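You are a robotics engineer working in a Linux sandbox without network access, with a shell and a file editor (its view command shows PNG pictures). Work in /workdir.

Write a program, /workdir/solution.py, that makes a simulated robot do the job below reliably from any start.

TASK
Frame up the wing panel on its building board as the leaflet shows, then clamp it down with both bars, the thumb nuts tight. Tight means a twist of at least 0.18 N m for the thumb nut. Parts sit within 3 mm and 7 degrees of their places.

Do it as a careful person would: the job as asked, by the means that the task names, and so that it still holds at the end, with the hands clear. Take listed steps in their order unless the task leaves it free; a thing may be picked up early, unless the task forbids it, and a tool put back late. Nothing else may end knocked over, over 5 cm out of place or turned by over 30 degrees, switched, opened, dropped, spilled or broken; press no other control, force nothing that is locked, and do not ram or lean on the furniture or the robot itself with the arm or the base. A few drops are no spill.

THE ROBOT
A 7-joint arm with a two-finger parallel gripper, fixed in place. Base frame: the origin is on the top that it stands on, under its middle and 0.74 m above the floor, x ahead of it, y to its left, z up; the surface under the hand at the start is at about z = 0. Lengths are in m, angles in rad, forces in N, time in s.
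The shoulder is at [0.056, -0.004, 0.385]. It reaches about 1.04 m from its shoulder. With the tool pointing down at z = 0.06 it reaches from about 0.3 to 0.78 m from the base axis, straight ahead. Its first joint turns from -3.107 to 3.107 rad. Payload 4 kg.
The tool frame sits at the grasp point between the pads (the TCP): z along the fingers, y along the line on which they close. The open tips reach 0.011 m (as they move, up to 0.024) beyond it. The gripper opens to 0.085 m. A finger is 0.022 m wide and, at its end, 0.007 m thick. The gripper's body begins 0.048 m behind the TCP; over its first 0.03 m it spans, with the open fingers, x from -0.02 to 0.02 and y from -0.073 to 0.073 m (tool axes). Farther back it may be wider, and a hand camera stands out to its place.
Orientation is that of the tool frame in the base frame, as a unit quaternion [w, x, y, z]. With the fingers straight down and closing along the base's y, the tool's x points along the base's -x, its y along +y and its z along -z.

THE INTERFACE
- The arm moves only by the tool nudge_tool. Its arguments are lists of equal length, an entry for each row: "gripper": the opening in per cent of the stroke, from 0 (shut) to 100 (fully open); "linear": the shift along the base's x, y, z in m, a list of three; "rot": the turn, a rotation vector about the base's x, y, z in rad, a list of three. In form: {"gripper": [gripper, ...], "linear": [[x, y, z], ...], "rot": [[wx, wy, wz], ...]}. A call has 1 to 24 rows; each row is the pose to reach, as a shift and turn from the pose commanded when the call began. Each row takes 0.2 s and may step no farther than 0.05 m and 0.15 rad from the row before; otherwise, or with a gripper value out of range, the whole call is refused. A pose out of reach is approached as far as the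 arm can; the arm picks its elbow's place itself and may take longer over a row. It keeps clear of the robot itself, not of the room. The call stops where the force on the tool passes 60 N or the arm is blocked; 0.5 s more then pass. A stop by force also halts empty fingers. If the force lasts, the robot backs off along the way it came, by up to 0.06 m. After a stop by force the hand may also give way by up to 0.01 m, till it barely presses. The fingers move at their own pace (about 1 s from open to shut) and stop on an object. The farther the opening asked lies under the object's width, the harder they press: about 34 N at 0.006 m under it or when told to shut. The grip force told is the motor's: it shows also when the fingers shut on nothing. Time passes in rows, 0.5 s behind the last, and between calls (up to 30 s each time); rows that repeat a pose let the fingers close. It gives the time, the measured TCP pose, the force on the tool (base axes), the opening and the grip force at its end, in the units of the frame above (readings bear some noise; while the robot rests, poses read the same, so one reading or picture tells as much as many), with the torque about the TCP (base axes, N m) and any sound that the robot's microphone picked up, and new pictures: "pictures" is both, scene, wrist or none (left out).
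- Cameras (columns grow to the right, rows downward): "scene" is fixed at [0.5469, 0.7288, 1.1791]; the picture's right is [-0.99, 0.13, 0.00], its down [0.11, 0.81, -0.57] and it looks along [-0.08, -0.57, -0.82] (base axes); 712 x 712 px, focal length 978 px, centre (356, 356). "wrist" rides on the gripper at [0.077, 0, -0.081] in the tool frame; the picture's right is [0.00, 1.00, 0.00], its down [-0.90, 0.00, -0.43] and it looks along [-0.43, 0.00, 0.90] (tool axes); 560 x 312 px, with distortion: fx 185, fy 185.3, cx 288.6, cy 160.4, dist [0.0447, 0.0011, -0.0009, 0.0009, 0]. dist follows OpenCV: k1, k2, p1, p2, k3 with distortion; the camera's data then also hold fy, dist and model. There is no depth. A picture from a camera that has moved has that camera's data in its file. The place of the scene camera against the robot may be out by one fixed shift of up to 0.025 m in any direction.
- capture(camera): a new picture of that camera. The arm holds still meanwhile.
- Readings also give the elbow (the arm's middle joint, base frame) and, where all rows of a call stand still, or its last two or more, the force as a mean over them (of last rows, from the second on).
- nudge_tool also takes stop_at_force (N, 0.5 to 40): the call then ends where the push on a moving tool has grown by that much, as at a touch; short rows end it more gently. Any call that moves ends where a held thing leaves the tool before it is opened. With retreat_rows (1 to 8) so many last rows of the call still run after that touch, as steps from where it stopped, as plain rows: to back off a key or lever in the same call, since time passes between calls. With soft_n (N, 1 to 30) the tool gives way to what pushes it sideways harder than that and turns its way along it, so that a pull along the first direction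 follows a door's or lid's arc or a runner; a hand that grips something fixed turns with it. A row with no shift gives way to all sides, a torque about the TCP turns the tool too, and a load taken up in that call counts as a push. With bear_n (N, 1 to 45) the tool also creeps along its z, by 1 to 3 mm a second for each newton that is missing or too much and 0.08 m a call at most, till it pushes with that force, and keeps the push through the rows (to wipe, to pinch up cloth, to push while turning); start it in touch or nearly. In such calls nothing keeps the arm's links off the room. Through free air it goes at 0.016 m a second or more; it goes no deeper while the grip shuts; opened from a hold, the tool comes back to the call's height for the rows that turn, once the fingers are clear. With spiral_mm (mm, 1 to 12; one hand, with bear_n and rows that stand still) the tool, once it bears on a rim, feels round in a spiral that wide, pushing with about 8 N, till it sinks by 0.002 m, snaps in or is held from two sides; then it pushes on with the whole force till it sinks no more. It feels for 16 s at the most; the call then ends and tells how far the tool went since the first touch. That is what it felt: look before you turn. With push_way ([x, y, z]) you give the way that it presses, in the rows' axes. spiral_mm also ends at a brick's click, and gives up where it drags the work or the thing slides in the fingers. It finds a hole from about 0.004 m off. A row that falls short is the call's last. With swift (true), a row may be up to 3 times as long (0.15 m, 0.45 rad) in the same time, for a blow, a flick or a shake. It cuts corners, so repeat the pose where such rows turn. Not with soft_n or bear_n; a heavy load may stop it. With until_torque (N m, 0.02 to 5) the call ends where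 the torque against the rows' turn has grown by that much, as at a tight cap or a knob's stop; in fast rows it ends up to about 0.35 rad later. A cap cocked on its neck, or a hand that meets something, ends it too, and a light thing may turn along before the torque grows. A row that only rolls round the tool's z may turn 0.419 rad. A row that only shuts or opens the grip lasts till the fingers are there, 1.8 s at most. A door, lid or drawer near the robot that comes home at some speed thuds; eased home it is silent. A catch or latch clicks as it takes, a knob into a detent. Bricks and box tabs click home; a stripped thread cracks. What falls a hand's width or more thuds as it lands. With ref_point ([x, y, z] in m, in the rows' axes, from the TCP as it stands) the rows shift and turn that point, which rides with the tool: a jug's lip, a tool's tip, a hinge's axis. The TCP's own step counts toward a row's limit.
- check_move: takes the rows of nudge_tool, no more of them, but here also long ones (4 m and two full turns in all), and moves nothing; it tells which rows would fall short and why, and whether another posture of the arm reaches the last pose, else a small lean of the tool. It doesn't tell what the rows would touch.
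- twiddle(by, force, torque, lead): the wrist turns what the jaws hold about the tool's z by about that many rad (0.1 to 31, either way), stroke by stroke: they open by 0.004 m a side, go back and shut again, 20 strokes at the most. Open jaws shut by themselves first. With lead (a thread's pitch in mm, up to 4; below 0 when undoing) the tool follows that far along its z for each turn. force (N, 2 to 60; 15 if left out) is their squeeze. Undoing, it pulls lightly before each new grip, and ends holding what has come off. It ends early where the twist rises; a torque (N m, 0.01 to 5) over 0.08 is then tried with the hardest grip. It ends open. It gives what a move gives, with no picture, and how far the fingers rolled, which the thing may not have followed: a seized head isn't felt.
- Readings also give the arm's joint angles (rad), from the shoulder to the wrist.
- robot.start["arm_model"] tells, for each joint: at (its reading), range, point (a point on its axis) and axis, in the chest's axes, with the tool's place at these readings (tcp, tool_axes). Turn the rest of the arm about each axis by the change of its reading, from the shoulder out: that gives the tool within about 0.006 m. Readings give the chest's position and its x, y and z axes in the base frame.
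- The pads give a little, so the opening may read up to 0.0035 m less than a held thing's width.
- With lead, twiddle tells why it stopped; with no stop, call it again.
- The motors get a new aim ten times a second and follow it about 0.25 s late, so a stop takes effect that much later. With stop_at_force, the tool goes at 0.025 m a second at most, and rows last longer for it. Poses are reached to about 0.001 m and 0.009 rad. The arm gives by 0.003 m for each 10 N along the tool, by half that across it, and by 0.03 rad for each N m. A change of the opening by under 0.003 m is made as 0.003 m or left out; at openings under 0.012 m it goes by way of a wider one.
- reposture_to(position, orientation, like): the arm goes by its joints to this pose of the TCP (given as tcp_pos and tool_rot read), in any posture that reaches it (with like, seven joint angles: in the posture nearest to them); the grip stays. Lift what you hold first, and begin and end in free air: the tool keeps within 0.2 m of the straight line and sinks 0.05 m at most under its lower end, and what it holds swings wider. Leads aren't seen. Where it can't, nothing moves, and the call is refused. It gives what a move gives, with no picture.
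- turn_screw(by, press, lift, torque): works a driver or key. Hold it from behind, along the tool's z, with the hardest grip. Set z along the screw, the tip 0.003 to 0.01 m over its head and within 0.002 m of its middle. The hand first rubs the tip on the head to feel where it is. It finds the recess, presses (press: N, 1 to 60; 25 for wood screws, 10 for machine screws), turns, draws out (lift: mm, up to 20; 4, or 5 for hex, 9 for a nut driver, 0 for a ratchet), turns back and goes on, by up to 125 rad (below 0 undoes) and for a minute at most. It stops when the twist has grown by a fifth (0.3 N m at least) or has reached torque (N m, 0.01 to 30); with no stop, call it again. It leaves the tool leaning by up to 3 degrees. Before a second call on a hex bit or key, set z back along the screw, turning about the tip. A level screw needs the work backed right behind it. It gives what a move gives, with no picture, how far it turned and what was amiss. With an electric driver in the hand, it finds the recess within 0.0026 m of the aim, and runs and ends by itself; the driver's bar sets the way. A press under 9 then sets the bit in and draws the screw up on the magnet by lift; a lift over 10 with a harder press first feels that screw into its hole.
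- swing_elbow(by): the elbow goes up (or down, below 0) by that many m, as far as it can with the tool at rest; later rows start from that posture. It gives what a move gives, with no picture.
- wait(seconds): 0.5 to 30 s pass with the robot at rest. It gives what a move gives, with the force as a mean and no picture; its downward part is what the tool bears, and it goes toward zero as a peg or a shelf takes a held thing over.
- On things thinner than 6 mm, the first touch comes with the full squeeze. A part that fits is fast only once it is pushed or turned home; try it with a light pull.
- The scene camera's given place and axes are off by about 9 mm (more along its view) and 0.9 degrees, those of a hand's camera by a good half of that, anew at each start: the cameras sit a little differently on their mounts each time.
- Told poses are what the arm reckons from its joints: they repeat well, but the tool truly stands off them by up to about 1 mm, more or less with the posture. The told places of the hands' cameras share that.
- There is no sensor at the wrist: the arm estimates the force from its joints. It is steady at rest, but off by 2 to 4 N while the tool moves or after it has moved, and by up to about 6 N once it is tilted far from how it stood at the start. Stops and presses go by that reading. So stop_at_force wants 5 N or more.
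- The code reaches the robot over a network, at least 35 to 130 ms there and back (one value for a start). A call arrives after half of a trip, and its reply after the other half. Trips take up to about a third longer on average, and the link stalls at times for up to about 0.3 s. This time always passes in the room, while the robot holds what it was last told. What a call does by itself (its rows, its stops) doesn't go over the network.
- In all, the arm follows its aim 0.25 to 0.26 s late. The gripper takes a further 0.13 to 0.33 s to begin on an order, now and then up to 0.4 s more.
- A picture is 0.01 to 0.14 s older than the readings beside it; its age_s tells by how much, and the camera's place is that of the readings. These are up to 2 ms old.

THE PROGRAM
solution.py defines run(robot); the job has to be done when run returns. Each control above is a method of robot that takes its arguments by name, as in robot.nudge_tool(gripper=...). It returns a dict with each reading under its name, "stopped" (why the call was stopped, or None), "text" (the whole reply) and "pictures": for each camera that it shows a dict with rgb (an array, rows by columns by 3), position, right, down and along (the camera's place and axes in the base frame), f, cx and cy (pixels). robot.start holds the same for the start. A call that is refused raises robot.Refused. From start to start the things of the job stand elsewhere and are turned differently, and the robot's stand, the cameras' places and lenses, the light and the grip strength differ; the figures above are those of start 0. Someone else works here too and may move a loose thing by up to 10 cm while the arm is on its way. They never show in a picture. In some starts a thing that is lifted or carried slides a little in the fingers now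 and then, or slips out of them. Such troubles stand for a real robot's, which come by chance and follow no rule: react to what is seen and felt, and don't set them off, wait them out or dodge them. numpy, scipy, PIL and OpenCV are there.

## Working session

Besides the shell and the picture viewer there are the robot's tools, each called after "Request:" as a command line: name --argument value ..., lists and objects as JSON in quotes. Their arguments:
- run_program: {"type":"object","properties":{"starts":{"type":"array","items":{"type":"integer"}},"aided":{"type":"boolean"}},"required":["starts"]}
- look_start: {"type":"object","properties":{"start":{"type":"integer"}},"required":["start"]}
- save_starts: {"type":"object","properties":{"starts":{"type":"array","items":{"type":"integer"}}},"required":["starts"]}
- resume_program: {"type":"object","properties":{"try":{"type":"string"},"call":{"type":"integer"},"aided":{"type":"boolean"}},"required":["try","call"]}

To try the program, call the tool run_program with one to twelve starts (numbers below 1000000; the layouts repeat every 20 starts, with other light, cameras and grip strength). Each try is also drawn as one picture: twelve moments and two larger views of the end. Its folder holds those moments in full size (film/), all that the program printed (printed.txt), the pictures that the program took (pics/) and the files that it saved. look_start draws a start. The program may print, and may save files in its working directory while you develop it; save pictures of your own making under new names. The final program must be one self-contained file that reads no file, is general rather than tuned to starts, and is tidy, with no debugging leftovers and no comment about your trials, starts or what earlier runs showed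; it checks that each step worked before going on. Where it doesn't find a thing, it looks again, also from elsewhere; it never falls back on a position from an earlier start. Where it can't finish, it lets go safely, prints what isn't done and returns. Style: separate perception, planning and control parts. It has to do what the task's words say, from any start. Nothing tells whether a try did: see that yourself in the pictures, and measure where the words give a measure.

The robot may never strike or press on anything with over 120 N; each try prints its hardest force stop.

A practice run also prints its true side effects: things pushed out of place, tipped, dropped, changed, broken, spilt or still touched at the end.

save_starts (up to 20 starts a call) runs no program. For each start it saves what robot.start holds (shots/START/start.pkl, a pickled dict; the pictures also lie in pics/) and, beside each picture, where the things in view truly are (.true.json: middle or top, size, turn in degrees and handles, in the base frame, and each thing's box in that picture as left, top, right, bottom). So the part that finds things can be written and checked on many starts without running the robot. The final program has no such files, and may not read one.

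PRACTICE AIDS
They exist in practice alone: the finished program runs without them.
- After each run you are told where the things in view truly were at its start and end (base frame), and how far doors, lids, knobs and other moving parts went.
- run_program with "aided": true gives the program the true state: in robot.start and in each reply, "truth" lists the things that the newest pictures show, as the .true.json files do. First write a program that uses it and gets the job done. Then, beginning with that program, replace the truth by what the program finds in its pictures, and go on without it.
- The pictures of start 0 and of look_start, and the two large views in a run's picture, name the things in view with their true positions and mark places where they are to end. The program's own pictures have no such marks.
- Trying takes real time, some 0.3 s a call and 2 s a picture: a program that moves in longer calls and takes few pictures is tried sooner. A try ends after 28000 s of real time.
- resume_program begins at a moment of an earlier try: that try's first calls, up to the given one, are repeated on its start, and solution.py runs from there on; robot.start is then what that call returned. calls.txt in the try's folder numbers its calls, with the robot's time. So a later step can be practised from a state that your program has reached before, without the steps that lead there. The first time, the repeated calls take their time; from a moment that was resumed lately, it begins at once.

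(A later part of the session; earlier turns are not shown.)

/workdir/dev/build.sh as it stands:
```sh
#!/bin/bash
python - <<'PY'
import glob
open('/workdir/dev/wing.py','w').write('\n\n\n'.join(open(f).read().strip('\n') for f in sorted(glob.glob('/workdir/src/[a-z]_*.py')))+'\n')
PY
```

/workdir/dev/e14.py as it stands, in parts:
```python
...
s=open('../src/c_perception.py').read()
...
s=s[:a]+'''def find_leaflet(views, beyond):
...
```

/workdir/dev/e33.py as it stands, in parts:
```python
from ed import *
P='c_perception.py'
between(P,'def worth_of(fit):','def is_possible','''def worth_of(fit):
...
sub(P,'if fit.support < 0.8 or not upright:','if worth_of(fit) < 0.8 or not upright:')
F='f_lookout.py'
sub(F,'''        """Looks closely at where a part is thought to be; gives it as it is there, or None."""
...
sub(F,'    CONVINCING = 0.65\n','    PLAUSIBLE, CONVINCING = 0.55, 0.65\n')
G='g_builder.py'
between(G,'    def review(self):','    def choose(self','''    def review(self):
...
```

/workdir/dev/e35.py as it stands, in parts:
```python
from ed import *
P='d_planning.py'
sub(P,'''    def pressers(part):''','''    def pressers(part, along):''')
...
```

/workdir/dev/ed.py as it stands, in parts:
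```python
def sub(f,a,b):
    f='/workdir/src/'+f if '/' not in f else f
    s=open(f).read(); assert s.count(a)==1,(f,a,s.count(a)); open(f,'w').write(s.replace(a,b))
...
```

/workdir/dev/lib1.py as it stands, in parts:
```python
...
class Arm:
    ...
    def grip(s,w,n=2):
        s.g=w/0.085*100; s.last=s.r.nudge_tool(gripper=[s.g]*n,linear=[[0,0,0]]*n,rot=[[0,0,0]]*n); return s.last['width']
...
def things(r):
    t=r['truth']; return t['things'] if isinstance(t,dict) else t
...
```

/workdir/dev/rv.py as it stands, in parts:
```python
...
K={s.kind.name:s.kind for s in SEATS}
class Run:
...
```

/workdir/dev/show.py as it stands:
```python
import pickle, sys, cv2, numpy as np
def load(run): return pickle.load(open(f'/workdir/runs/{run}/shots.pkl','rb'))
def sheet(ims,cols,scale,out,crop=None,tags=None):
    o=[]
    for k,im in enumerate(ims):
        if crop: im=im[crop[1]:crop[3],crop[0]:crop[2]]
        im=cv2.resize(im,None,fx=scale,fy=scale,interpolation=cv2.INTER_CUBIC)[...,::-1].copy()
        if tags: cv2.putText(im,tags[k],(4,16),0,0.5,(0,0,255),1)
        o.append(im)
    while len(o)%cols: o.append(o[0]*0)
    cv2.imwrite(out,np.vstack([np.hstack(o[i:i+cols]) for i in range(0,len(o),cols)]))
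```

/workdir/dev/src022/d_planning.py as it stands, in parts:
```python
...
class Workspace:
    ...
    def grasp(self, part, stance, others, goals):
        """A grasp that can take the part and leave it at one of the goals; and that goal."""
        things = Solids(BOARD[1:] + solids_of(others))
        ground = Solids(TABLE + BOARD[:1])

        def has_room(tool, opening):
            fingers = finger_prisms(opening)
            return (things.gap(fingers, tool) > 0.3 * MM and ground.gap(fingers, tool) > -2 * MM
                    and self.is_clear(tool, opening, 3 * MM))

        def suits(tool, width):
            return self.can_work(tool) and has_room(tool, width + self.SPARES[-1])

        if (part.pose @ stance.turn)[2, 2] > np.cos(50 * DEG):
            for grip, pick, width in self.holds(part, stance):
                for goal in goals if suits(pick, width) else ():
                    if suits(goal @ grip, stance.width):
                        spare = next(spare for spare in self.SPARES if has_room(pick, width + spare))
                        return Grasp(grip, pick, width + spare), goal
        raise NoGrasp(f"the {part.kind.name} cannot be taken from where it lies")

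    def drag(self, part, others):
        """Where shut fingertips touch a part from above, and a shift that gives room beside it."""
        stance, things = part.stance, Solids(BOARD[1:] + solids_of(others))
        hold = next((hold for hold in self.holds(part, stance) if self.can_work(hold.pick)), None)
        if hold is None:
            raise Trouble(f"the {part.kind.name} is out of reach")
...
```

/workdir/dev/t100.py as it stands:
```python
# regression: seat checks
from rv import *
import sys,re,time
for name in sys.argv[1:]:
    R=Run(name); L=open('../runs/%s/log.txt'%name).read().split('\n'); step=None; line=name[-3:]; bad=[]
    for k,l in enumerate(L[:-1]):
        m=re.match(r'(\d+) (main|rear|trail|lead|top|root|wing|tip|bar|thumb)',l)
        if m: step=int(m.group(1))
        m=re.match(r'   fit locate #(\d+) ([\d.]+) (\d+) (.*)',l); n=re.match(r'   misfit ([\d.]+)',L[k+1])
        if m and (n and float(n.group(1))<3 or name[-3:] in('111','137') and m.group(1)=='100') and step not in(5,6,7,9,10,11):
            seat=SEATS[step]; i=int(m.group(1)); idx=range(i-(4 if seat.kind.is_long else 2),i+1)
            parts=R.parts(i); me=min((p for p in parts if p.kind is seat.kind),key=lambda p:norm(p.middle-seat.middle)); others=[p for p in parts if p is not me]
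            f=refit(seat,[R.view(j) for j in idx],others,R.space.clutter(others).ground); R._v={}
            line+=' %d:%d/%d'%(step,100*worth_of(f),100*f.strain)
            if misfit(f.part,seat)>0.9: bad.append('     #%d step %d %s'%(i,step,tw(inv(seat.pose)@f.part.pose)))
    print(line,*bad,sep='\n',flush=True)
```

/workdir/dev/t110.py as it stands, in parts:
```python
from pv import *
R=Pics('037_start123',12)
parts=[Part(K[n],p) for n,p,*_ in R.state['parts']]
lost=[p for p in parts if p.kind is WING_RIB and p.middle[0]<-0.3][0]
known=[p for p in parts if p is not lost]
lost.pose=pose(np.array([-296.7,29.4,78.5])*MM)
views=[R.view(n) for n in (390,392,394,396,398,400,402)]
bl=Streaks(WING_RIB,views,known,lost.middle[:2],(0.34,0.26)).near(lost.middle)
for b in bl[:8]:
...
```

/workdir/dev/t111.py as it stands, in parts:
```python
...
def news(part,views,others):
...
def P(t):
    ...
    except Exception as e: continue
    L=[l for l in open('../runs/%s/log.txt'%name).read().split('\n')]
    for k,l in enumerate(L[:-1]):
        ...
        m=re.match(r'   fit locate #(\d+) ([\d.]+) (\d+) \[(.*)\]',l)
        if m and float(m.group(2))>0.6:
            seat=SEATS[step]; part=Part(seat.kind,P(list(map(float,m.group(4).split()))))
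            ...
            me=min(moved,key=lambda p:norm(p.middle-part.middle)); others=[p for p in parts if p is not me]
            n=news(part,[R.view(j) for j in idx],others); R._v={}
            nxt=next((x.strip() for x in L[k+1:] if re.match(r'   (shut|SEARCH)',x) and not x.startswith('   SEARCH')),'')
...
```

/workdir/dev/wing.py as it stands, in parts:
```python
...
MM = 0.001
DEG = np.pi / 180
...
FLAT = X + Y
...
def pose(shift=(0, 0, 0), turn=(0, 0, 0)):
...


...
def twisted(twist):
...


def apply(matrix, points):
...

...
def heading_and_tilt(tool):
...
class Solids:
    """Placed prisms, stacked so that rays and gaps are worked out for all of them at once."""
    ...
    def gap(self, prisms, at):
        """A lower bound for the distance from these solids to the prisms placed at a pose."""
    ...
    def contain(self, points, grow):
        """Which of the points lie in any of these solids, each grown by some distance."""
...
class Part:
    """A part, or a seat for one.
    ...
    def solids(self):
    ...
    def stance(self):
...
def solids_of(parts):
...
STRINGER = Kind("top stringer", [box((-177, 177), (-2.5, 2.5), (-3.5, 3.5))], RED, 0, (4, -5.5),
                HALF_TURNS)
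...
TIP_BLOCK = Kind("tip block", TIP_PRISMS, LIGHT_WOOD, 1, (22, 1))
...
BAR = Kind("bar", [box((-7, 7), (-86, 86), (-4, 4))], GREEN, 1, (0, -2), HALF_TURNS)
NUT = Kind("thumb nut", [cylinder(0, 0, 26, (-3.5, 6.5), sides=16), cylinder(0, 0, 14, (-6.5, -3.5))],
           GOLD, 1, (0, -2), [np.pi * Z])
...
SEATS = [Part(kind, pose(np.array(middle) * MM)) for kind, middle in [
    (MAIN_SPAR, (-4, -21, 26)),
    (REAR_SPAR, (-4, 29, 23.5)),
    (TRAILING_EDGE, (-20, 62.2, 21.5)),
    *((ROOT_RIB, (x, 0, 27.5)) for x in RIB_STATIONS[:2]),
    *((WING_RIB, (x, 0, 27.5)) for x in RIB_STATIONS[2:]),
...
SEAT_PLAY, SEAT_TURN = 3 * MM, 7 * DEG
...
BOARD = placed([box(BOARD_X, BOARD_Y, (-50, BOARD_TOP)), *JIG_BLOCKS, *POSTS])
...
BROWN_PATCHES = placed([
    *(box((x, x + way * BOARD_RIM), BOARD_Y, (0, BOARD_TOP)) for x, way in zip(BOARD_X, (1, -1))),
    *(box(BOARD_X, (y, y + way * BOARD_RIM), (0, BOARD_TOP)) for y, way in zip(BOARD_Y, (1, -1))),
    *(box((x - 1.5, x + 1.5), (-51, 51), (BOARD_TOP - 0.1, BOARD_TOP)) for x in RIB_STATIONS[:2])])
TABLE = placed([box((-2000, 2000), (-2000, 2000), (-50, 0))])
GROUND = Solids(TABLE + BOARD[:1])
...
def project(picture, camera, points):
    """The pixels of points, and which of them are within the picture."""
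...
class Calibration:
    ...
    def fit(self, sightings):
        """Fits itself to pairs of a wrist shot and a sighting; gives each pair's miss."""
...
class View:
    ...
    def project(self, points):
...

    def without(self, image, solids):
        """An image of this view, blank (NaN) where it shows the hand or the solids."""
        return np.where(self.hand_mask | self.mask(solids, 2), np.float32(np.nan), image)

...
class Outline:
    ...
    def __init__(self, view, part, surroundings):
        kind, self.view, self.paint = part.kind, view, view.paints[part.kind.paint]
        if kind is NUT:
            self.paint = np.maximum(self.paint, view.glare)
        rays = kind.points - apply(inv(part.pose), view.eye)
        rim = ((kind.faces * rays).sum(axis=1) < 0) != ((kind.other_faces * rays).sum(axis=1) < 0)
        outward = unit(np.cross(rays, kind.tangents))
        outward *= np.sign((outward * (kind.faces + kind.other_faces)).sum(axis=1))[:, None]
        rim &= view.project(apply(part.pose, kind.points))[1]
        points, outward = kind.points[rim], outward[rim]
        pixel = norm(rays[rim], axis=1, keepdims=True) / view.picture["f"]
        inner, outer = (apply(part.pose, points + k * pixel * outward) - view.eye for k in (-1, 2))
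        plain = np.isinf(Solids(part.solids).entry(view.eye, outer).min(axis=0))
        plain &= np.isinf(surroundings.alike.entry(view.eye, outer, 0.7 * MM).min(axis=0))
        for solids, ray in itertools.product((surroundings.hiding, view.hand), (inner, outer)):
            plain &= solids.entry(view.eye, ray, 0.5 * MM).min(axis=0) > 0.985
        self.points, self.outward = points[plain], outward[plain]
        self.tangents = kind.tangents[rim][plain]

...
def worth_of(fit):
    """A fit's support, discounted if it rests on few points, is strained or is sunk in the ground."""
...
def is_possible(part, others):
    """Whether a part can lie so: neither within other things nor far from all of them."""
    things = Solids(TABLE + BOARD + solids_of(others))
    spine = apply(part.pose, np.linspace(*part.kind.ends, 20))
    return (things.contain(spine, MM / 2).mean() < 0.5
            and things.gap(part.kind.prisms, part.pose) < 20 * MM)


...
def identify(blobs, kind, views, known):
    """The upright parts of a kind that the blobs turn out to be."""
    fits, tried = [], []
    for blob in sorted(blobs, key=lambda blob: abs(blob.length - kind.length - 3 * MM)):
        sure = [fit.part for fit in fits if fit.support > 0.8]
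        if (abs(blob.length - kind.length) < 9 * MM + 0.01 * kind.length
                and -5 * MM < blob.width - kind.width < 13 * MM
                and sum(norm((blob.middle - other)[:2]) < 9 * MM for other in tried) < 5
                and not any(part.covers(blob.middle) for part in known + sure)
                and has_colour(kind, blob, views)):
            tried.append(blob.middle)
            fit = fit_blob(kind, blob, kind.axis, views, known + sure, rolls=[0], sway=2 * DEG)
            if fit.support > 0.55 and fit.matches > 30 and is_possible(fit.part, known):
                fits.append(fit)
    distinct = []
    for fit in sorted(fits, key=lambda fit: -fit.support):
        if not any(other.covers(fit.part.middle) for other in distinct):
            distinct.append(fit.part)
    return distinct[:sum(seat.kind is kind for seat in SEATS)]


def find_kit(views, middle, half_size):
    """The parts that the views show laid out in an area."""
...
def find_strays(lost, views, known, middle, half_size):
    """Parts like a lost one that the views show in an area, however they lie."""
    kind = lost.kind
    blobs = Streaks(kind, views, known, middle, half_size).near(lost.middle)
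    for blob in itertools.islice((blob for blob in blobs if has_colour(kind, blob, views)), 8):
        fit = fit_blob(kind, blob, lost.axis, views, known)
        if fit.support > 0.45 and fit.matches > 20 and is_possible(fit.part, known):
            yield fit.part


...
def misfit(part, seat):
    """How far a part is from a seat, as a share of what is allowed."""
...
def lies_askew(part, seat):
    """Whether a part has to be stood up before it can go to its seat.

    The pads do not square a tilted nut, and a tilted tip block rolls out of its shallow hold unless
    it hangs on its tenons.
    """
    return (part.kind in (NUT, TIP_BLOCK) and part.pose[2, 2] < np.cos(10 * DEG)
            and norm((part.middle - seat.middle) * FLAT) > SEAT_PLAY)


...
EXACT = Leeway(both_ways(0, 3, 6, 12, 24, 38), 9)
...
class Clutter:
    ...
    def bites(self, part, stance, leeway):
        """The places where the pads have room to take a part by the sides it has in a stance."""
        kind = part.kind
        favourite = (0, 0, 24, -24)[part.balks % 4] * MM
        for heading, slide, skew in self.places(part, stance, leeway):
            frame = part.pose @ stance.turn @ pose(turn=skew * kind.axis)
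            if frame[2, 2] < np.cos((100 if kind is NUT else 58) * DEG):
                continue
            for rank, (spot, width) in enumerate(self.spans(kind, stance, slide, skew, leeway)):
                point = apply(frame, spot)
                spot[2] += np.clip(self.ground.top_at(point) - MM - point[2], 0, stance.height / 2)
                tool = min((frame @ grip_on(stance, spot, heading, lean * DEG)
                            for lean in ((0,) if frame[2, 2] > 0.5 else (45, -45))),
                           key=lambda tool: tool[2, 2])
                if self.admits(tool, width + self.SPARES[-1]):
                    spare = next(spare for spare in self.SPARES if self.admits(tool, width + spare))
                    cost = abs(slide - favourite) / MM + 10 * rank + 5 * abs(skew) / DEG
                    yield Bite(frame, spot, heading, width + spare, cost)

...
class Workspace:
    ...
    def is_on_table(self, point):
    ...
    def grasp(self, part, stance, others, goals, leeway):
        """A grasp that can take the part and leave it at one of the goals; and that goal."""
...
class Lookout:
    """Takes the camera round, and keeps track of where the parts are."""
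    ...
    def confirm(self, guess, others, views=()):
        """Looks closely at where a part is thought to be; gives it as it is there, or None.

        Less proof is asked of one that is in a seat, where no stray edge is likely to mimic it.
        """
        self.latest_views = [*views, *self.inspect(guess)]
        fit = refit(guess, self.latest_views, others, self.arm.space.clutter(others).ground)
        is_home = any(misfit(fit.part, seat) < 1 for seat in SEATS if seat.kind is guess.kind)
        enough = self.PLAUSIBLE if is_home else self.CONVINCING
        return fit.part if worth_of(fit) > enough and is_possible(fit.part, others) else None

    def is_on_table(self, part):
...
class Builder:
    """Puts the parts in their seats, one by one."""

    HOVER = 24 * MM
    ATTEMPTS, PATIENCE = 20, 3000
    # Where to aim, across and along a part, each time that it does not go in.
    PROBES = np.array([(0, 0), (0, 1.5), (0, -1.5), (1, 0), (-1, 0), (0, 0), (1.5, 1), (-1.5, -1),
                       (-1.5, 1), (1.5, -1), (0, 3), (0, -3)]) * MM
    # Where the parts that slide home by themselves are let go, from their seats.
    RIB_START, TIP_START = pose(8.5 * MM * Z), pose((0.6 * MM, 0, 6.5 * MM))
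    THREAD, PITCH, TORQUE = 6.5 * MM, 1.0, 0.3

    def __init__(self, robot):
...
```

```bash
cd /workdir/dev; cat > e36.py <<'E'
from ed import *
sub('c_perception.py','''    things = Solids(TABLE + BOARD + solids_of(others))
    spine = apply(part.pose, np.linspace(*part.kind.ends, 20))
    return (things.contain(spine, MM / 2).mean() < 0.5
            and things.gap(part.kind.prisms, part.pose) < 20 * MM)
''','''    things = Solids(BOARD[1:] + solids_of(others))
    spine = apply(part.pose, np.linspace(*part.kind.ends, 20))
    buried = things.contain(spine, MM / 2) | GROUND.contain(spine, -3 * MM)
    return (buried.mean() < 0.5
            and min(solids.gap(part.kind.prisms, part.pose) for solids in (things, GROUND)) < 20 * MM)


def fill_of(part, views, others):
    """The share of a part's body that shows its paint, where no other part accounts for that."""
    kind, paints = part.kind, []
    spine = np.outer(kind.points @ kind.axis, kind.axis)
    body = apply(part.pose, 0.95 * spine + 0.6 * (kind.points - spine))
    for view in views:
        pixels, within = view.project(body)
        columns, rows = pixels[within].round().astype(int).T
        image = view.without(view.paint_for(kind), BROWN_PATCHES + solids_of(others))
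        paints.extend(image[rows, columns])
    return np.greater(paints, 0.04).sum() / (np.isfinite(paints).sum() + 3)


def is_real(part, views, others):
    """Whether a fitted part is more than a chance match with the edges of other things."""
    return is_possible(part, others) and fill_of(part, views, others) > 0.5
''')
sub('c_perception.py','''    def without(self, image, solids):''','''    def paint_for(self, kind):
        paint = self.paints[kind.paint]
        return np.maximum(paint, self.glare) if kind is NUT else paint

    def without(self, image, solids):''')
sub('c_perception.py','''        kind, self.view, self.paint = part.kind, view, view.paints[part.kind.paint]
        if kind is NUT:
            self.paint = np.maximum(self.paint, view.glare)
''','''        kind, self.view, self.paint = part.kind, view, view.paint_for(part.kind)
''')
sub('c_perception.py','''            if fit.support > 0.55 and fit.matches > 30 and is_possible(fit.part, known):
''','''            if fit.support > 0.55 and fit.matches > 30 and is_real(fit.part, views, known):
''')
sub('c_perception.py','''        if fit.support > 0.45 and fit.matches > 20 and is_possible(fit.part, known):
''','''        if fit.support > 0.45 and fit.matches > 20 and is_possible(fit.part, known):
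''')
sub('f_lookout.py','''        is_home = any(misfit(fit.part, seat) < 1 for seat in SEATS if seat.kind is guess.kind)
        enough = self.PLAUSIBLE if is_home else self.CONVINCING
        return fit.part if worth_of(fit) > enough and is_possible(fit.part, others) else None
''','''        if any(misfit(fit.part, seat) < 1 for seat in SEATS if seat.kind is guess.kind):
            is_there = worth_of(fit) > self.PLAUSIBLE and is_possible(fit.part, others)
        else:
            is_there = worth_of(fit) > self.CONVINCING and is_real(fit.part, self.latest_views, others)
        return fit.part if is_there else None
''')
sub('d_planning.py','''            and norm((part.middle - seat.middle) * FLAT) > SEAT_PLAY)''','''            and norm((part.middle - seat.middle) * FLAT) > 2 * SEAT_PLAY)''')
sub('d_planning.py','''        """The places where the pads have room to take a part by the sides it has in a stance."""
        kind = part.kind
        favourite = (0, 0, 24, -24)[part.balks % 4] * MM
''','''        """The places where the pads have room to take a part by the sides it has in a stance.

        A tip block that lies free on the table is best taken at its middle, where it is widest.
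        """
        kind = part.kind
        favourite = (0, 0, 24, -24)[part.balks % 4] * MM
        if kind is TIP_BLOCK and part.bottom < 3 * MM:
            favourite -= stance.hold[kind.along]
''')
sub('g_builder.py','ATTEMPTS, PATIENCE = 20, 3000','ATTEMPTS, PATIENCE = 20, 2000')
E
cat ed.py | head -20; python e36.py && bash build.sh && awk 'length>104' wing.py
cat > t112.py <<'E'
from rv import *
import sys,time
for name in sys.argv[1:]:
    R=Run(name); n=sum(s[0] is None for s in R.S); views=[R.view(i) for i in range(n)]; t=time.time()
    parts=[p for p in find_kit(views,*Lookout.TABLE_AREA) if R.space.is_on_table(p.middle)]
    home=[Part(K[k],p) for k,p in R.state['home']]
    worst=[]
    for p in parts:
        h=min(home,key=lambda h:norm(h.middle-p.middle)+(h.kind is not p.kind)); d=norm(h.middle-p.middle)*1000
        if d>2.5 or (p.kind not in(NUT,BAR,STRINGER) and p.pose[0,0]<0.99): worst.append((p.kind.name,(p.middle*1000).round(1),round(d,1)))
    fills=sorted((round(fill_of(p,views,[q for q in parts if q is not p]),2),p.kind.name) for p in parts)
    print(name,len(parts),worst,fills[:3],round(time.time()-t),flush=True)
E
(timeout 400 python t112.py $(cd ../runs; ls -d 037*/shots.pkl | cut -d/ -f1) > /tmp/a1.txt 2>&1 &  timeout 400 python t112.py $(cd ../runs; ls -d 036*) > /tmp/a2.txt 2>&1; wait); cat /tmp/a1.txt /tmp/a2.txt | sed 's/np.float64//g'
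```

```text
def sub(f,a,b):
    f='/workdir/src/'+f if '/' not in f else f
    s=open(f).read(); assert s.count(a)==1,(f,a,s.count(a)); open(f,'w').write(s.replace(a,b))
def between(f,a,b,new):
    f='/workdir/src/'+f if '/' not in f else f
    s=open(f).read(); i=s.index(a); j=s.index(b,i) if b else len(s); open(f,'w').write(s[:i]+new+s[j:])
037_start121 20 [] [((0.96), 'main spar'), ((0.97), 'wing rib'), ((0.98), 'leading edge')] 9
037_start127 20 [('rear spar', array([ -4.1, 193.7,  15.5]), (2.7))] [((0.94), 'leading edge'), ((0.94), 'wing rib'), ((0.96), 'wing rib')] 10
037_start128 20 [] [((0.95), 'leading edge'), ((0.95), 'wing rib'), ((0.95), 'wing rib')] 8
037_start129 20 [] [((0.96), 'main spar'), ((0.98), 'root rib'), ((0.98), 'root rib')] 8
037_start130 20 [] [((0.96), 'main spar'), ((0.96), 'wing rib'), ((0.97), 'wing rib')] 8
037_start131 20 [] [((0.97), 'main spar'), ((0.97), 'wing rib'), ((0.98), 'wing rib')] 8
037_start132 20 [] [((0.95), 'main spar'), ((0.96), 'wing rib'), ((0.97), 'wing rib')] 9
037_start133 20 [] [((0.93), 'thumb nut'), ((0.97), 'main spar'), ((0.98), 'wing rib')] 10
037_start134 20 [('wing rib', array([271. ,  30.4,  17.7]), (26.8))] [((0.96), 'wing rib'), ((0.97), 'main spar'), ((0.97), 'wing rib')] 9
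036_start110 20 [] [((0.95), 'main spar'), ((0.97), 'wing rib'), ((0.97), 'wing rib')] 8
036_start111 20 [] [((0.94), 'wing rib'), ((0.95), 'leading edge'), ((0.95), 'main spar')] 9
036_start112 20 [] [((0.93), 'wing rib'), ((0.93), 'wing rib'), ((0.97), 'main spar')] 9
036_start114 20 [] [((0.91), 'wing rib'), ((0.94), 'wing rib'), ((0.95), 'leading edge')] 10
036_start115 20 [] [((0.97), 'main spar'), ((0.98), 'leading edge'), ((0.98), 'wing rib')] 8
036_start116 20 [] [((0.95), 'main spar'), ((0.96), 'wing rib'), ((0.97), 'wing rib')] 10
036_start118 20 [] [((0.77), 'thumb nut'), ((0.96), 'main spar'), ((0.96), 'wing rib')] 11
036_start119 20 [('leading edge', array([-19.9, 151.7,  15.6]), (14.2))] [((0.96), 'wing rib'), ((0.97), 'leading edge'), ((0.97), 'wing rib')] 10
036_start120 20 [] [((0.89), 'thumb nut'), ((0.95), 'wing rib'), ((0.97), 'main spar')] 10
036_start122 20 [] [((0.94), 'root rib'), ((0.94), 'wing rib'), ((0.96), 'main spar')] 9
036_start124 20 [] [((0.95), 'wing rib'), ((0.97), 'main spar'), ((0.97), 'wing rib')] 8
036_start137 20 [] [((0.97), 'main spar'), ((0.98), 'leading edge'), ((0.98), 'wing rib')] 8
```

```bash
cd /workdir/dev; sed -i 's/    L=\[l for l in open/    step=None; L=[l for l in open/; s/if m and float(m.group(2))>0.6:/if m and step is not None and float(m.group(2))>0.6:/; s/n=news(part,\[R.view(j) for j in idx\],others)/vs=[R.view(j) for j in idx]; n=news(part,vs,others)[:2]+(fill_of(part,vs,others),)/' t111.py
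(timeout 100 python t111.py $(cd ../runs; ls -d 033* 034* 035*) > /tmp/a1.txt 2>&1 &  timeout 100 python t111.py $(cd ../runs; ls -d 032* 031* 030* 029*) > /tmp/a2.txt 2>&1; wait); wc -l /tmp/a1.txt /tmp/a2.txt; cat /tmp/a1.txt /tmp/a2.txt | awk '{f=0;p=0; for(i=1;i<=NF;i++){if($i=="free")f=$(i+1); if($i=="painted")p=$(i+1)}; if(p<0.8) print}' | cut -c1-110; grep -c " 1[89] #" /tmp/a1.txt /tmp/a2.txt; python t110.py | head -1
```

```text
  5 /tmp/a1.txt
  5 /tmp/a2.txt
 10 total
Traceback (most recent call last):
  File "/workdir/dev/t111.py", line 28, in <module>
    seat=SEATS[step]; part=Part(seat.kind,P(list(map(float,m.group(4).split()))))
                                            ~~~~^^^^^^^^^^^^^^^^^^^^^^^^^^^^^^^
ValueError: could not convert string to float: '0.1]'
Traceback (most recent call last):
  File "/workdir/dev/t111.py", line 28, in <module>
    seat=SEATS[step]; part=Part(seat.kind,P(list(map(float,m.group(4).split()))))
                                            ~~~~^^^^^^^^^^^^^^^^^^^^^^^^^^^^^^^
ValueError: could not convert string to float: '0.1]'
/tmp/a1.txt:0
/tmp/a2.txt:0
[-415.04   47.48    2.  ] [-0.19  0.98  0.  ] True [-415.74   43.26    0.62   -3.48   94.11    3.11] 0.93 460 True
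```

```bash
cd /workdir/dev; sed -i 's/\\\[(\.\*)\\\]/\\[(.*?)\\]/' t111.py; grep -n "fit locate" t111.py
(timeout 100 python t111.py $(cd ../runs; ls -d 033* 034* 035*) > /tmp/a1.txt 2>&1 &  timeout 100 python t111.py $(cd ../runs; ls -d 032* 031* 030* 029*) > /tmp/a2.txt 2>&1; wait); wc -l /tmp/a1.txt /tmp/a2.txt; cat /tmp/a1.txt /tmp/a2.txt | awk '{f=0;p=0; for(i=1;i<=NF;i++){if($i=="free")f=$(i+1); if($i=="painted")p=$(i+1)}; if(p<0.8) print}' | cut -c1-110; grep -c " 1[89] #" /tmp/a1.txt /tmp/a2.txt
```

```text
26:        m=re.match(r'   fit locate #(\d+) ([\d.]+) (\d+) \[(.*?)\]',l)
   48 /tmp/a1.txt
  349 /tmp/a2.txt
  397 total
029 1 0 #40 0.87 127 [-75. -82.  17.] n 584 free 0.05 painted 0.00 B shut 0.0
029 1 0 #46 0.85 89 [-76. -82.  16.] n 599 free 0.05 painted 0.00 B shut 0.0
029 1 0 #52 0.83 86 [-76. -83.  16.] n 587 free 0.05 painted 0.00 B shut 0.0
029 1 0 #58 0.84 81 [-75. -83.  16.] n 597 free 0.05 painted 0.00 B shut 0.0
029 1 0 #64 0.84 93 [-75. -83.  16.] n 588 free 0.05 painted 0.00 B shut 0.0
029 1 0 #70 0.84 87 [-76. -82.  16.] n 595 free 0.05 painted 0.00 B shut 0.0
029 1 0 #76 0.83 83 [-75. -82.  16.] n 594 free 0.05 painted 0.00 B shut 0.0
029 1 0 #82 0.83 77 [-76. -82.  16.] n 592 free 0.05 painted 0.00 B shut 0.0
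029 1 0 #88 0.82 89 [-76. -83.  16.] n 586 free 0.05 painted 0.00 B shut 0.0
029 1 0 #94 0.83 85 [-75. -82.  16.] n 586 free 0.05 painted 0.00 B shut 0.0
029 1 0 #100 0.84 85 [-75. -82.  16.] n 586 free 0.05 painted 0.00 B shut 0.0
029 1 0 #106 0.83 84 [-75. -82.  16.] n 586 free 0.05 painted 0.00 B shut 0.0
029 1 0 #112 0.84 92 [-76. -83.  16.] n 606 free 0.05 painted 0.00 B 
029 17 0 #64 0.86 64 [-14.  38.   8.] n 586 free 0.66 painted 0.09 B shut 3.2
029 2 0 #34 0.98 182 [ -85. -141.    4.] n 792 free 0.18 painted 0.65  shut 4.7
029 2 0 #46 1.00 186 [ -85. -149.    2.] n 792 free 0.51 painted 0.73  shut 6.8
029 2 0 #52 0.97 139 [ 76. -79.  14.] n 586 free 0.03 painted 0.00 B shut 4.7
029 2 0 #58 1.00 191 [-120. -171.    3.] n 804 free 0.05 painted 0.00  shut 4.7
029 2 0 #64 1.00 188 [-120. -166.    3.] n 804 free 0.09 painted 0.32  shut 4.7
029 2 0 #70 1.00 186 [ -84. -139.    3.] n 792 free 0.15 painted 0.60  shut 6.8
029 2 0 #76 1.00 188 [-120. -161.    2.] n 804 free 0.27 painted 0.66  shut 6.8
029 2 0 #82 0.99 141 [ 76. -80.  15.] n 585 free 0.02 painted 0.00 B shut 5.3
029 2 0 #88 0.99 222 [-120. -170.    4.] n 804 free 0.05 painted 0.00  shut 4.7
029 2 0 #94 0.98 187 [-120. -173.    4.] n 804 free 0.06 painted 0.00  shut 4.7
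029 2 0 #100 0.99 188 [-120. -165.    4.] n 804 free 0.13 painted 0.52  shut 4.7
029 2 0 #106 1.00 185 [ -84. -143.    4.] n 796 free 0.28 painted 0.79  shut 4.7
029 2 0 #112 1.00 188 [-120. -165.    4.] n 804 free 0.12 painted 0.49  
029 3 0 #46 0.94 224 [-16.  41.  25.] n 561 free 0.01 painted 0.00 B shut 2.8
029 3 0 #52 0.94 271 [-296. -136.    6.] n 784 free 0.00 painted 0.00  shut 2.8
029 3 0 #58 0.91 196 [-295. -131.    6.] n 784 free 0.00 painted 0.00  shut 2.8
029 3 0 #64 0.90 202 [-295. -141.    6.] n 786 free 0.04 painted 0.74  shut 2.8
029 3 0 #70 0.90 196 [-295. -131.    6.] n 786 free 0.00 painted 0.00  shut 2.8
029 3 0 #96 0.94 224 [-17.  41.  26.] n 556 free 0.01 painted 0.00 B shut 2.8
029 3 0 #102 0.93 267 [-295. -136.    6.] n 787 free 0.00 painted 0.00  shut 2.8
029 3 0 #114 0.96 216 [-295. -135.    3.] n 788 free 0.00 painted 0.00  shut 10.8
029 3 0 #120 0.91 214 [-16.  41.  25.] n 560 free 0.01 painted 0.00 B shut 2.8
029 3 0 #126 0.94 240 [-295. -136.    6.] n 788 free 0.00 painted 0.00  
029 44 0 #34 0.66 116 [ -5. 166. 102.] n 517 free 0.17 painted 0.00  shut 0.0
029 44 0 #40 0.66 92 [ -1. 174.  78.] n 608 free 0.10 painted 0.00  shut 0.0
029 44 13 #157 0.62 85 [-11. 147.  98.] n 565 free 0.30 painted 0.00  shut 6.1
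029 7 0 #46 0.97 192 [-259. -132.    4.] n 804 free 0.07 painted 0.02  shut 0.0
029 7 0 #52 0.97 206 [-260. -123.    4.] n 800 free 0.19 painted 0.68  shut 10.4
029 7 0 #58 0.82 125 [-76. -82.  16.] n 604 free 0.05 painted 0.00 B shut 0.0
029 7 0 #64 0.77 68 [-75. -82.  15.] n 617 free 0.05 painted 0.00 B shut 0.0
029 7 0 #70 0.87 90 [-75. -83.  15.] n 612 free 0.05 painted 0.00 B shut 0.0
029 7 0 #76 0.80 75 [-75. -83.  14.] n 612 free 0.05 painted 0.00 B shut 0.0
029 7 0 #82 0.77 67 [-75. -83.  14.] n 606 free 0.05 painted 0.00 B shut 0.0
029 7 0 #88 0.83 67 [-75. -82.  14.] n 618 free 0.05 painted 0.00 B shut 0.0
029 7 0 #94 0.88 96 [-74. -83.  15.] n 609 free 0.05 painted 0.00 B shut 0.0
029 7 0 #100 0.83 80 [-74. -83.  15.] n 624 free 0.04 painted 0.00 B shut 0.0
029 7 0 #106 0.84 81 [-75. -83.  15.] n 619 free 0.05 painted 0.00 B shut 0.0
029 7 0 #112 0.82 78 [-75. -83.  16.] n 629 free 0.04 painted 0.00 B shut 0.0
029 7 0 #118 0.85 82 [-74. -83.  15.] n 629 free 0.04 painted 0.00 B 
030 1 0 #40 0.88 155 [-75. -81.  15.] n 672 free 0.03 painted 0.00 B shut 5.9
030 1 0 #46 0.98 224 [-224. -136.    6.] n 668 free 0.08 painted 0.00  shut 5.9
030 1 0 #52 0.99 191 [-225. -140.    4.] n 668 free 0.22 painted 0.61  shut 0.0
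030 1 0 #58 1.00 196 [-225. -142.    3.] n 668 free 0.08 painted 0.00  shut 10.5
030 1 0 #64 0.90 130 [-76. -80.  15.] n 585 free 0.05 painted 0.00 B shut 10.5
030 1 0 #70 0.90 127 [-75. -80.  15.] n 587 free 0.04 painted 0.00 B shut 5.9
030 1 0 #76 0.98 222 [-225. -136.    6.] n 666 free 0.08 painted 0.00  shut 5.9
030 1 0 #88 0.91 156 [-75. -80.  15.] n 677 free 0.03 painted 0.00 B shut 9.6
030 1 0 #94 0.79 89 [-76. -85.  17.] n 580 free 0.05 painted 0.18  shut 0.0
030 1 0 #100 0.74 75 [-13. -82.  17.] n 586 free 0.00 painted 0.00 B shut 11.2
030 1 0 #114 0.90 147 [ 76. -82.  15.] n 627 free 0.04 painted 0.00 B shut 10.5
030 1 0 #120 0.93 137 [-75. -80.  15.] n 585 free 0.04 painted 0.00 B 
030 46 0 #34 0.66 79 [ 60. 180.  66.] n 596 free 0.17 painted 0.00  shut 2.9
030 47 1 #40 0.61 99 [ -3. 132.  73.] n 566 free 0.17 painted 0.00  
030 50 7 #354 0.97 67 [-97. 152.  14.] n 328 free 0.00 painted 0.00  shut 5.9
030 50 7 #488 0.86 38 [-107.   96.    6.] n 328 free 0.04 painted 0.00 B shut 5.9
030 53 0 #34 0.61 113 [ 51. 172.  63.] n 592 free 0.26 painted 0.00  shut 3.1
030 57 1 #40 0.62 109 [-27. 129.  72.] n 584 free 0.04 painted 0.00  shut 2.9
030 7 0 #40 0.96 186 [-260. -151.    3.] n 804 free 0.56 painted 0.70  shut 10.4
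030 7 0 #46 0.89 208 [-260. -137.    3.] n 804 free 0.06 painted 0.00  shut 10.4
030 7 0 #52 0.95 219 [-259. -135.    4.] n 804 free 0.06 painted 0.00  shut 10.4
030 7 0 #58 0.92 213 [-260. -137.    3.] n 802 free 0.06 painted 0.00  shut 10.4
030 7 0 #64 1.00 228 [-261. -136.    4.] n 800 free 0.06 painted 0.00  shut 10.4
030 7 0 #70 0.93 214 [-260. -136.    3.] n 800 free 0.06 painted 0.00  shut 11.2
030 7 0 #76 0.87 200 [-261. -135.    4.] n 668 free 0.08 painted 0.00  shut 6.4
030 7 0 #82 0.67 101 [-76. -81.  17.] n 596 free 0.05 painted 0.00 B shut 0.0
030 7 0 #88 0.70 107 [-76. -81.  17.] n 598 free 0.04 painted 0.00 B shut 0.0
030 7 0 #94 0.77 117 [-76. -81.  17.] n 600 free 0.04 painted 0.00 B shut 11.2
030 7 0 #108 0.63 97 [-76. -84.  15.] n 597 free 0.06 painted 0.00 B shut 11.2
030 7 0 #116 1.00 103 [-76. -92.   3.] n 680 free 0.32 painted 0.73  shut 11.2
030 7 0 #122 0.88 120 [ 76. -82.  17.] n 576 free 0.06 painted 0.00 B shut 0.0
030 7 0 #136 0.96 106 [ 76. -88.   3.] n 786 free 0.24 painted 0.73  
/tmp/a1.txt:0
/tmp/a2.txt:82
```

```bash
cd /workdir/dev; cat > t113.py <<'E'
from t111 import *
for name in sys.argv[1:]:
    if not os.path.exists(f'../runs/{name}/shots.pkl'): continue
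    try: R=Run(name)
    except Exception as e: continue
    L=[l for l in open('../runs/%s/log.txt'%name).read().split('\n')]; cnt=0
    for k,l in enumerate(L[:-1]):
        m=re.match(r'   fit locate #(\d+) ([\d.]+) (\d+) \[(.*?)\]',l)
        if m and float(m.group(2))>0.6:
            at=P(list(map(float,m.group(4).split()))); i=int(m.group(1))
            if i+1>=len(R.S) or not R.S[i+1][3]: continue
            parts=R.parts(i+1); me=min(parts,key=lambda p:norm(p.middle-at[:3,3]))
            if norm(me.middle-at[:3,3])>1*MM: continue
            part=Part(me.kind,at)
            if any(misfit(part,s)<1 for s in SEATS if s.kind is me.kind): continue
            idx=range(i-(3 if me.kind.is_long else 1),i+1); others=[p for p in parts if p is not me]
            vs=[R.view(j) for j in idx]; n=news(part,vs,others)[:2]+(fill_of(part,vs,others),); R._v={}
            nxt=next((x.strip() for x in L[k+1:] if re.match(r'   (shut)',x)),'')
            print(name[:3],name[9:],me.kind.name,'#%d'%i,m.group(2),m.group(3),np.round(part.middle*1000),'n %d free %.2f painted %.2f'%n,nxt,flush=True)
E
(timeout 100 python t113.py $(cd ../runs; ls -d 033* 034* 035* 032* 031*) > /tmp/a1.txt 2>&1 &  timeout 100 python t113.py $(cd ../runs; ls -d 030* 029*) > /tmp/a2.txt 2>&1; wait); wc -l /tmp/a1.txt /tmp/a2.txt; cat /tmp/a1.txt /tmp/a2.txt | awk '{f=0;p=0; for(i=1;i<=NF;i++){if($i=="free")f=$(i+1); if($i=="painted")p=$(i+1)}; if(p<0.72) print}' | cut -c1-110; cat /tmp/a1.txt /tmp/a2.txt | awk '{print $3}' | sort | uniq -c
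```

```text
  130 /tmp/a1.txt
  216 /tmp/a2.txt
  346 total
029 1 leading edge #40 0.87 127 [-75. -82.  17.] n 610 free 0.12 painted 0.54 shut 0.0
029 1 leading edge #46 0.85 89 [-76. -82.  16.] n 612 free 0.13 painted 0.59 shut 0.0
029 1 leading edge #52 0.83 86 [-76. -83.  16.] n 610 free 0.12 painted 0.57 shut 0.0
029 1 leading edge #58 0.84 81 [-75. -83.  16.] n 613 free 0.14 painted 0.61 shut 0.0
029 1 leading edge #64 0.84 93 [-75. -83.  16.] n 610 free 0.12 painted 0.56 shut 0.0
029 1 leading edge #70 0.84 87 [-76. -82.  16.] n 612 free 0.13 painted 0.57 shut 0.0
029 1 leading edge #76 0.83 83 [-75. -82.  16.] n 613 free 0.12 painted 0.57 shut 0.0
029 1 leading edge #82 0.83 77 [-76. -82.  16.] n 611 free 0.13 painted 0.57 shut 0.0
029 1 leading edge #88 0.82 89 [-76. -83.  16.] n 610 free 0.13 painted 0.60 shut 0.0
029 1 leading edge #94 0.83 85 [-75. -82.  16.] n 604 free 0.12 painted 0.56 shut 0.0
029 1 leading edge #100 0.84 85 [-75. -82.  16.] n 607 free 0.14 painted 0.60 shut 0.0
029 1 leading edge #106 0.83 84 [-75. -82.  16.] n 609 free 0.11 painted 0.53 shut 0.0
029 44 main spar #34 0.66 116 [ -5. 166. 102.] n 517 free 0.17 painted 0.00 shut 0.0
029 44 main spar #40 0.66 92 [ -1. 174.  78.] n 608 free 0.10 painted 0.00 shut 0.0
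029 7 leading edge #58 0.82 125 [-76. -82.  16.] n 627 free 0.14 painted 0.63 shut 0.0
029 7 leading edge #64 0.77 68 [-75. -82.  15.] n 636 free 0.12 painted 0.56 shut 0.0
029 7 leading edge #70 0.87 90 [-75. -83.  15.] n 633 free 0.12 painted 0.57 shut 0.0
029 7 leading edge #76 0.80 75 [-75. -83.  14.] n 637 free 0.13 painted 0.60 shut 0.0
029 7 leading edge #82 0.77 67 [-75. -83.  14.] n 630 free 0.12 painted 0.55 shut 0.0
029 7 leading edge #88 0.83 67 [-75. -82.  14.] n 632 free 0.12 painted 0.55 shut 0.0
029 7 leading edge #94 0.88 96 [-74. -83.  15.] n 633 free 0.13 painted 0.60 shut 0.0
029 7 leading edge #100 0.83 80 [-74. -83.  15.] n 637 free 0.13 painted 0.60 shut 0.0
029 7 leading edge #106 0.84 81 [-75. -83.  15.] n 634 free 0.12 painted 0.59 shut 0.0
029 7 leading edge #112 0.82 78 [-75. -83.  16.] n 638 free 0.13 painted 0.60 shut 0.0
030 1 leading edge #94 0.79 89 [-76. -85.  17.] n 604 free 0.19 painted 0.69 shut 0.0
030 7 leading edge #82 0.67 101 [-76. -81.  17.] n 619 free 0.12 painted 0.47 shut 0.0
030 7 leading edge #88 0.70 107 [-76. -81.  17.] n 627 free 0.11 painted 0.49 shut 0.0
030 7 leading edge #94 0.77 117 [-76. -81.  17.] n 631 free 0.12 painted 0.53 shut 11.2
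      3 bar
     55 leading
     19 main
     22 rear
     12 root
     97 thumb
     70 tip
     16 top
      2 trailing
     50 wing
```

```bash
cd /workdir; cp -r src dev/src038; bash dev/build.sh; cp dev/wing.py solution.py; python -c "
import solution, ast, builtins
src=open('solution.py').read(); t=ast.parse(src)
import symtable
def walk(s):
    for sym in s.get_symbols():
        if sym.is_global() and sym.is_referenced() and not hasattr(solution,sym.get_name()) and not hasattr(builtins,sym.get_name()): print('undefined',sym.get_name())
    for c in s.get_children(): walk(c)
walk(symtable.symtable(src,'s','exec')); print('ok',len(src.splitlines()))
"; head -30 solution.py; grep -n "open(\|pickle\|truth" solution.py; cd dev; timeout 60 python t100.py 037_start130; python - <<'E'
from rv import *
R=Run('037_start128'); parts=R.parts(121); me=[p for p in parts if p.kind is TIP_BLOCK][0]; me.pose=twisted(np.r_[.4404,.1453,.0053,0,0,-129*DEG]); others=[p for p in parts if p is not me]
for xy,yaw in (((.4404,.1453),-129),((-.225,-.17),-7),((.4747,.1097),-122),((.4469,.1477),49)):
    me.pose=pose((*xy,.0053),yaw*DEG*Z)
    g,goal=R.space.grasp(me,TIP_BLOCK.upright,others,[Builder.TIP_START@SEATS[15].pose],EXACT); print(g.grip[:3,3]*1000,np.degrees(heading_and_tilt(g.pick)[1]))
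E
```

```text
undefined kind
undefined middle
undefined x
undefined y
undefined top
undefined diameter
undefined zs
ok 2271
"""Frames up the wing panel on its building board, then clamps it with two bars and thumb nuts.

Poses are 4x4 matrices in the board frame: x along the span toward the tip, y toward the trailing
edge, z up from the table. Outlines and sizes of the kit are written in millimetres.
"""
import contextlib
import functools
import itertools
from collections import namedtuple
from dataclasses import dataclass

import cv2
import numpy as np
from numpy.linalg import inv, norm
from scipy import ndimage
from scipy.optimize import least_squares
from scipy.spatial import ConvexHull
from scipy.spatial.transform import Rotation

MM = 0.001
DEG = np.pi / 180
X, Y, Z = np.eye(3)
FLAT = X + Y


class Trouble(Exception):
    """A step could not be done."""


class Setback(Trouble):
130 0:92/5 1:94/10 2:98/6 3:97/3 13:94/17 14:100/10 15:93/5 16:96/11
[-0.    1.57 25.13] [ 6.29  7.77 -0.  ]
[-0.    1.57 25.13] [-9.93  1.22  0.  ]
[-0.    1.57 25.13] [ 5.3   8.48 -0.  ]
[-0.    1.57 25.13] [-6.56 -7.55  0.  ]
```

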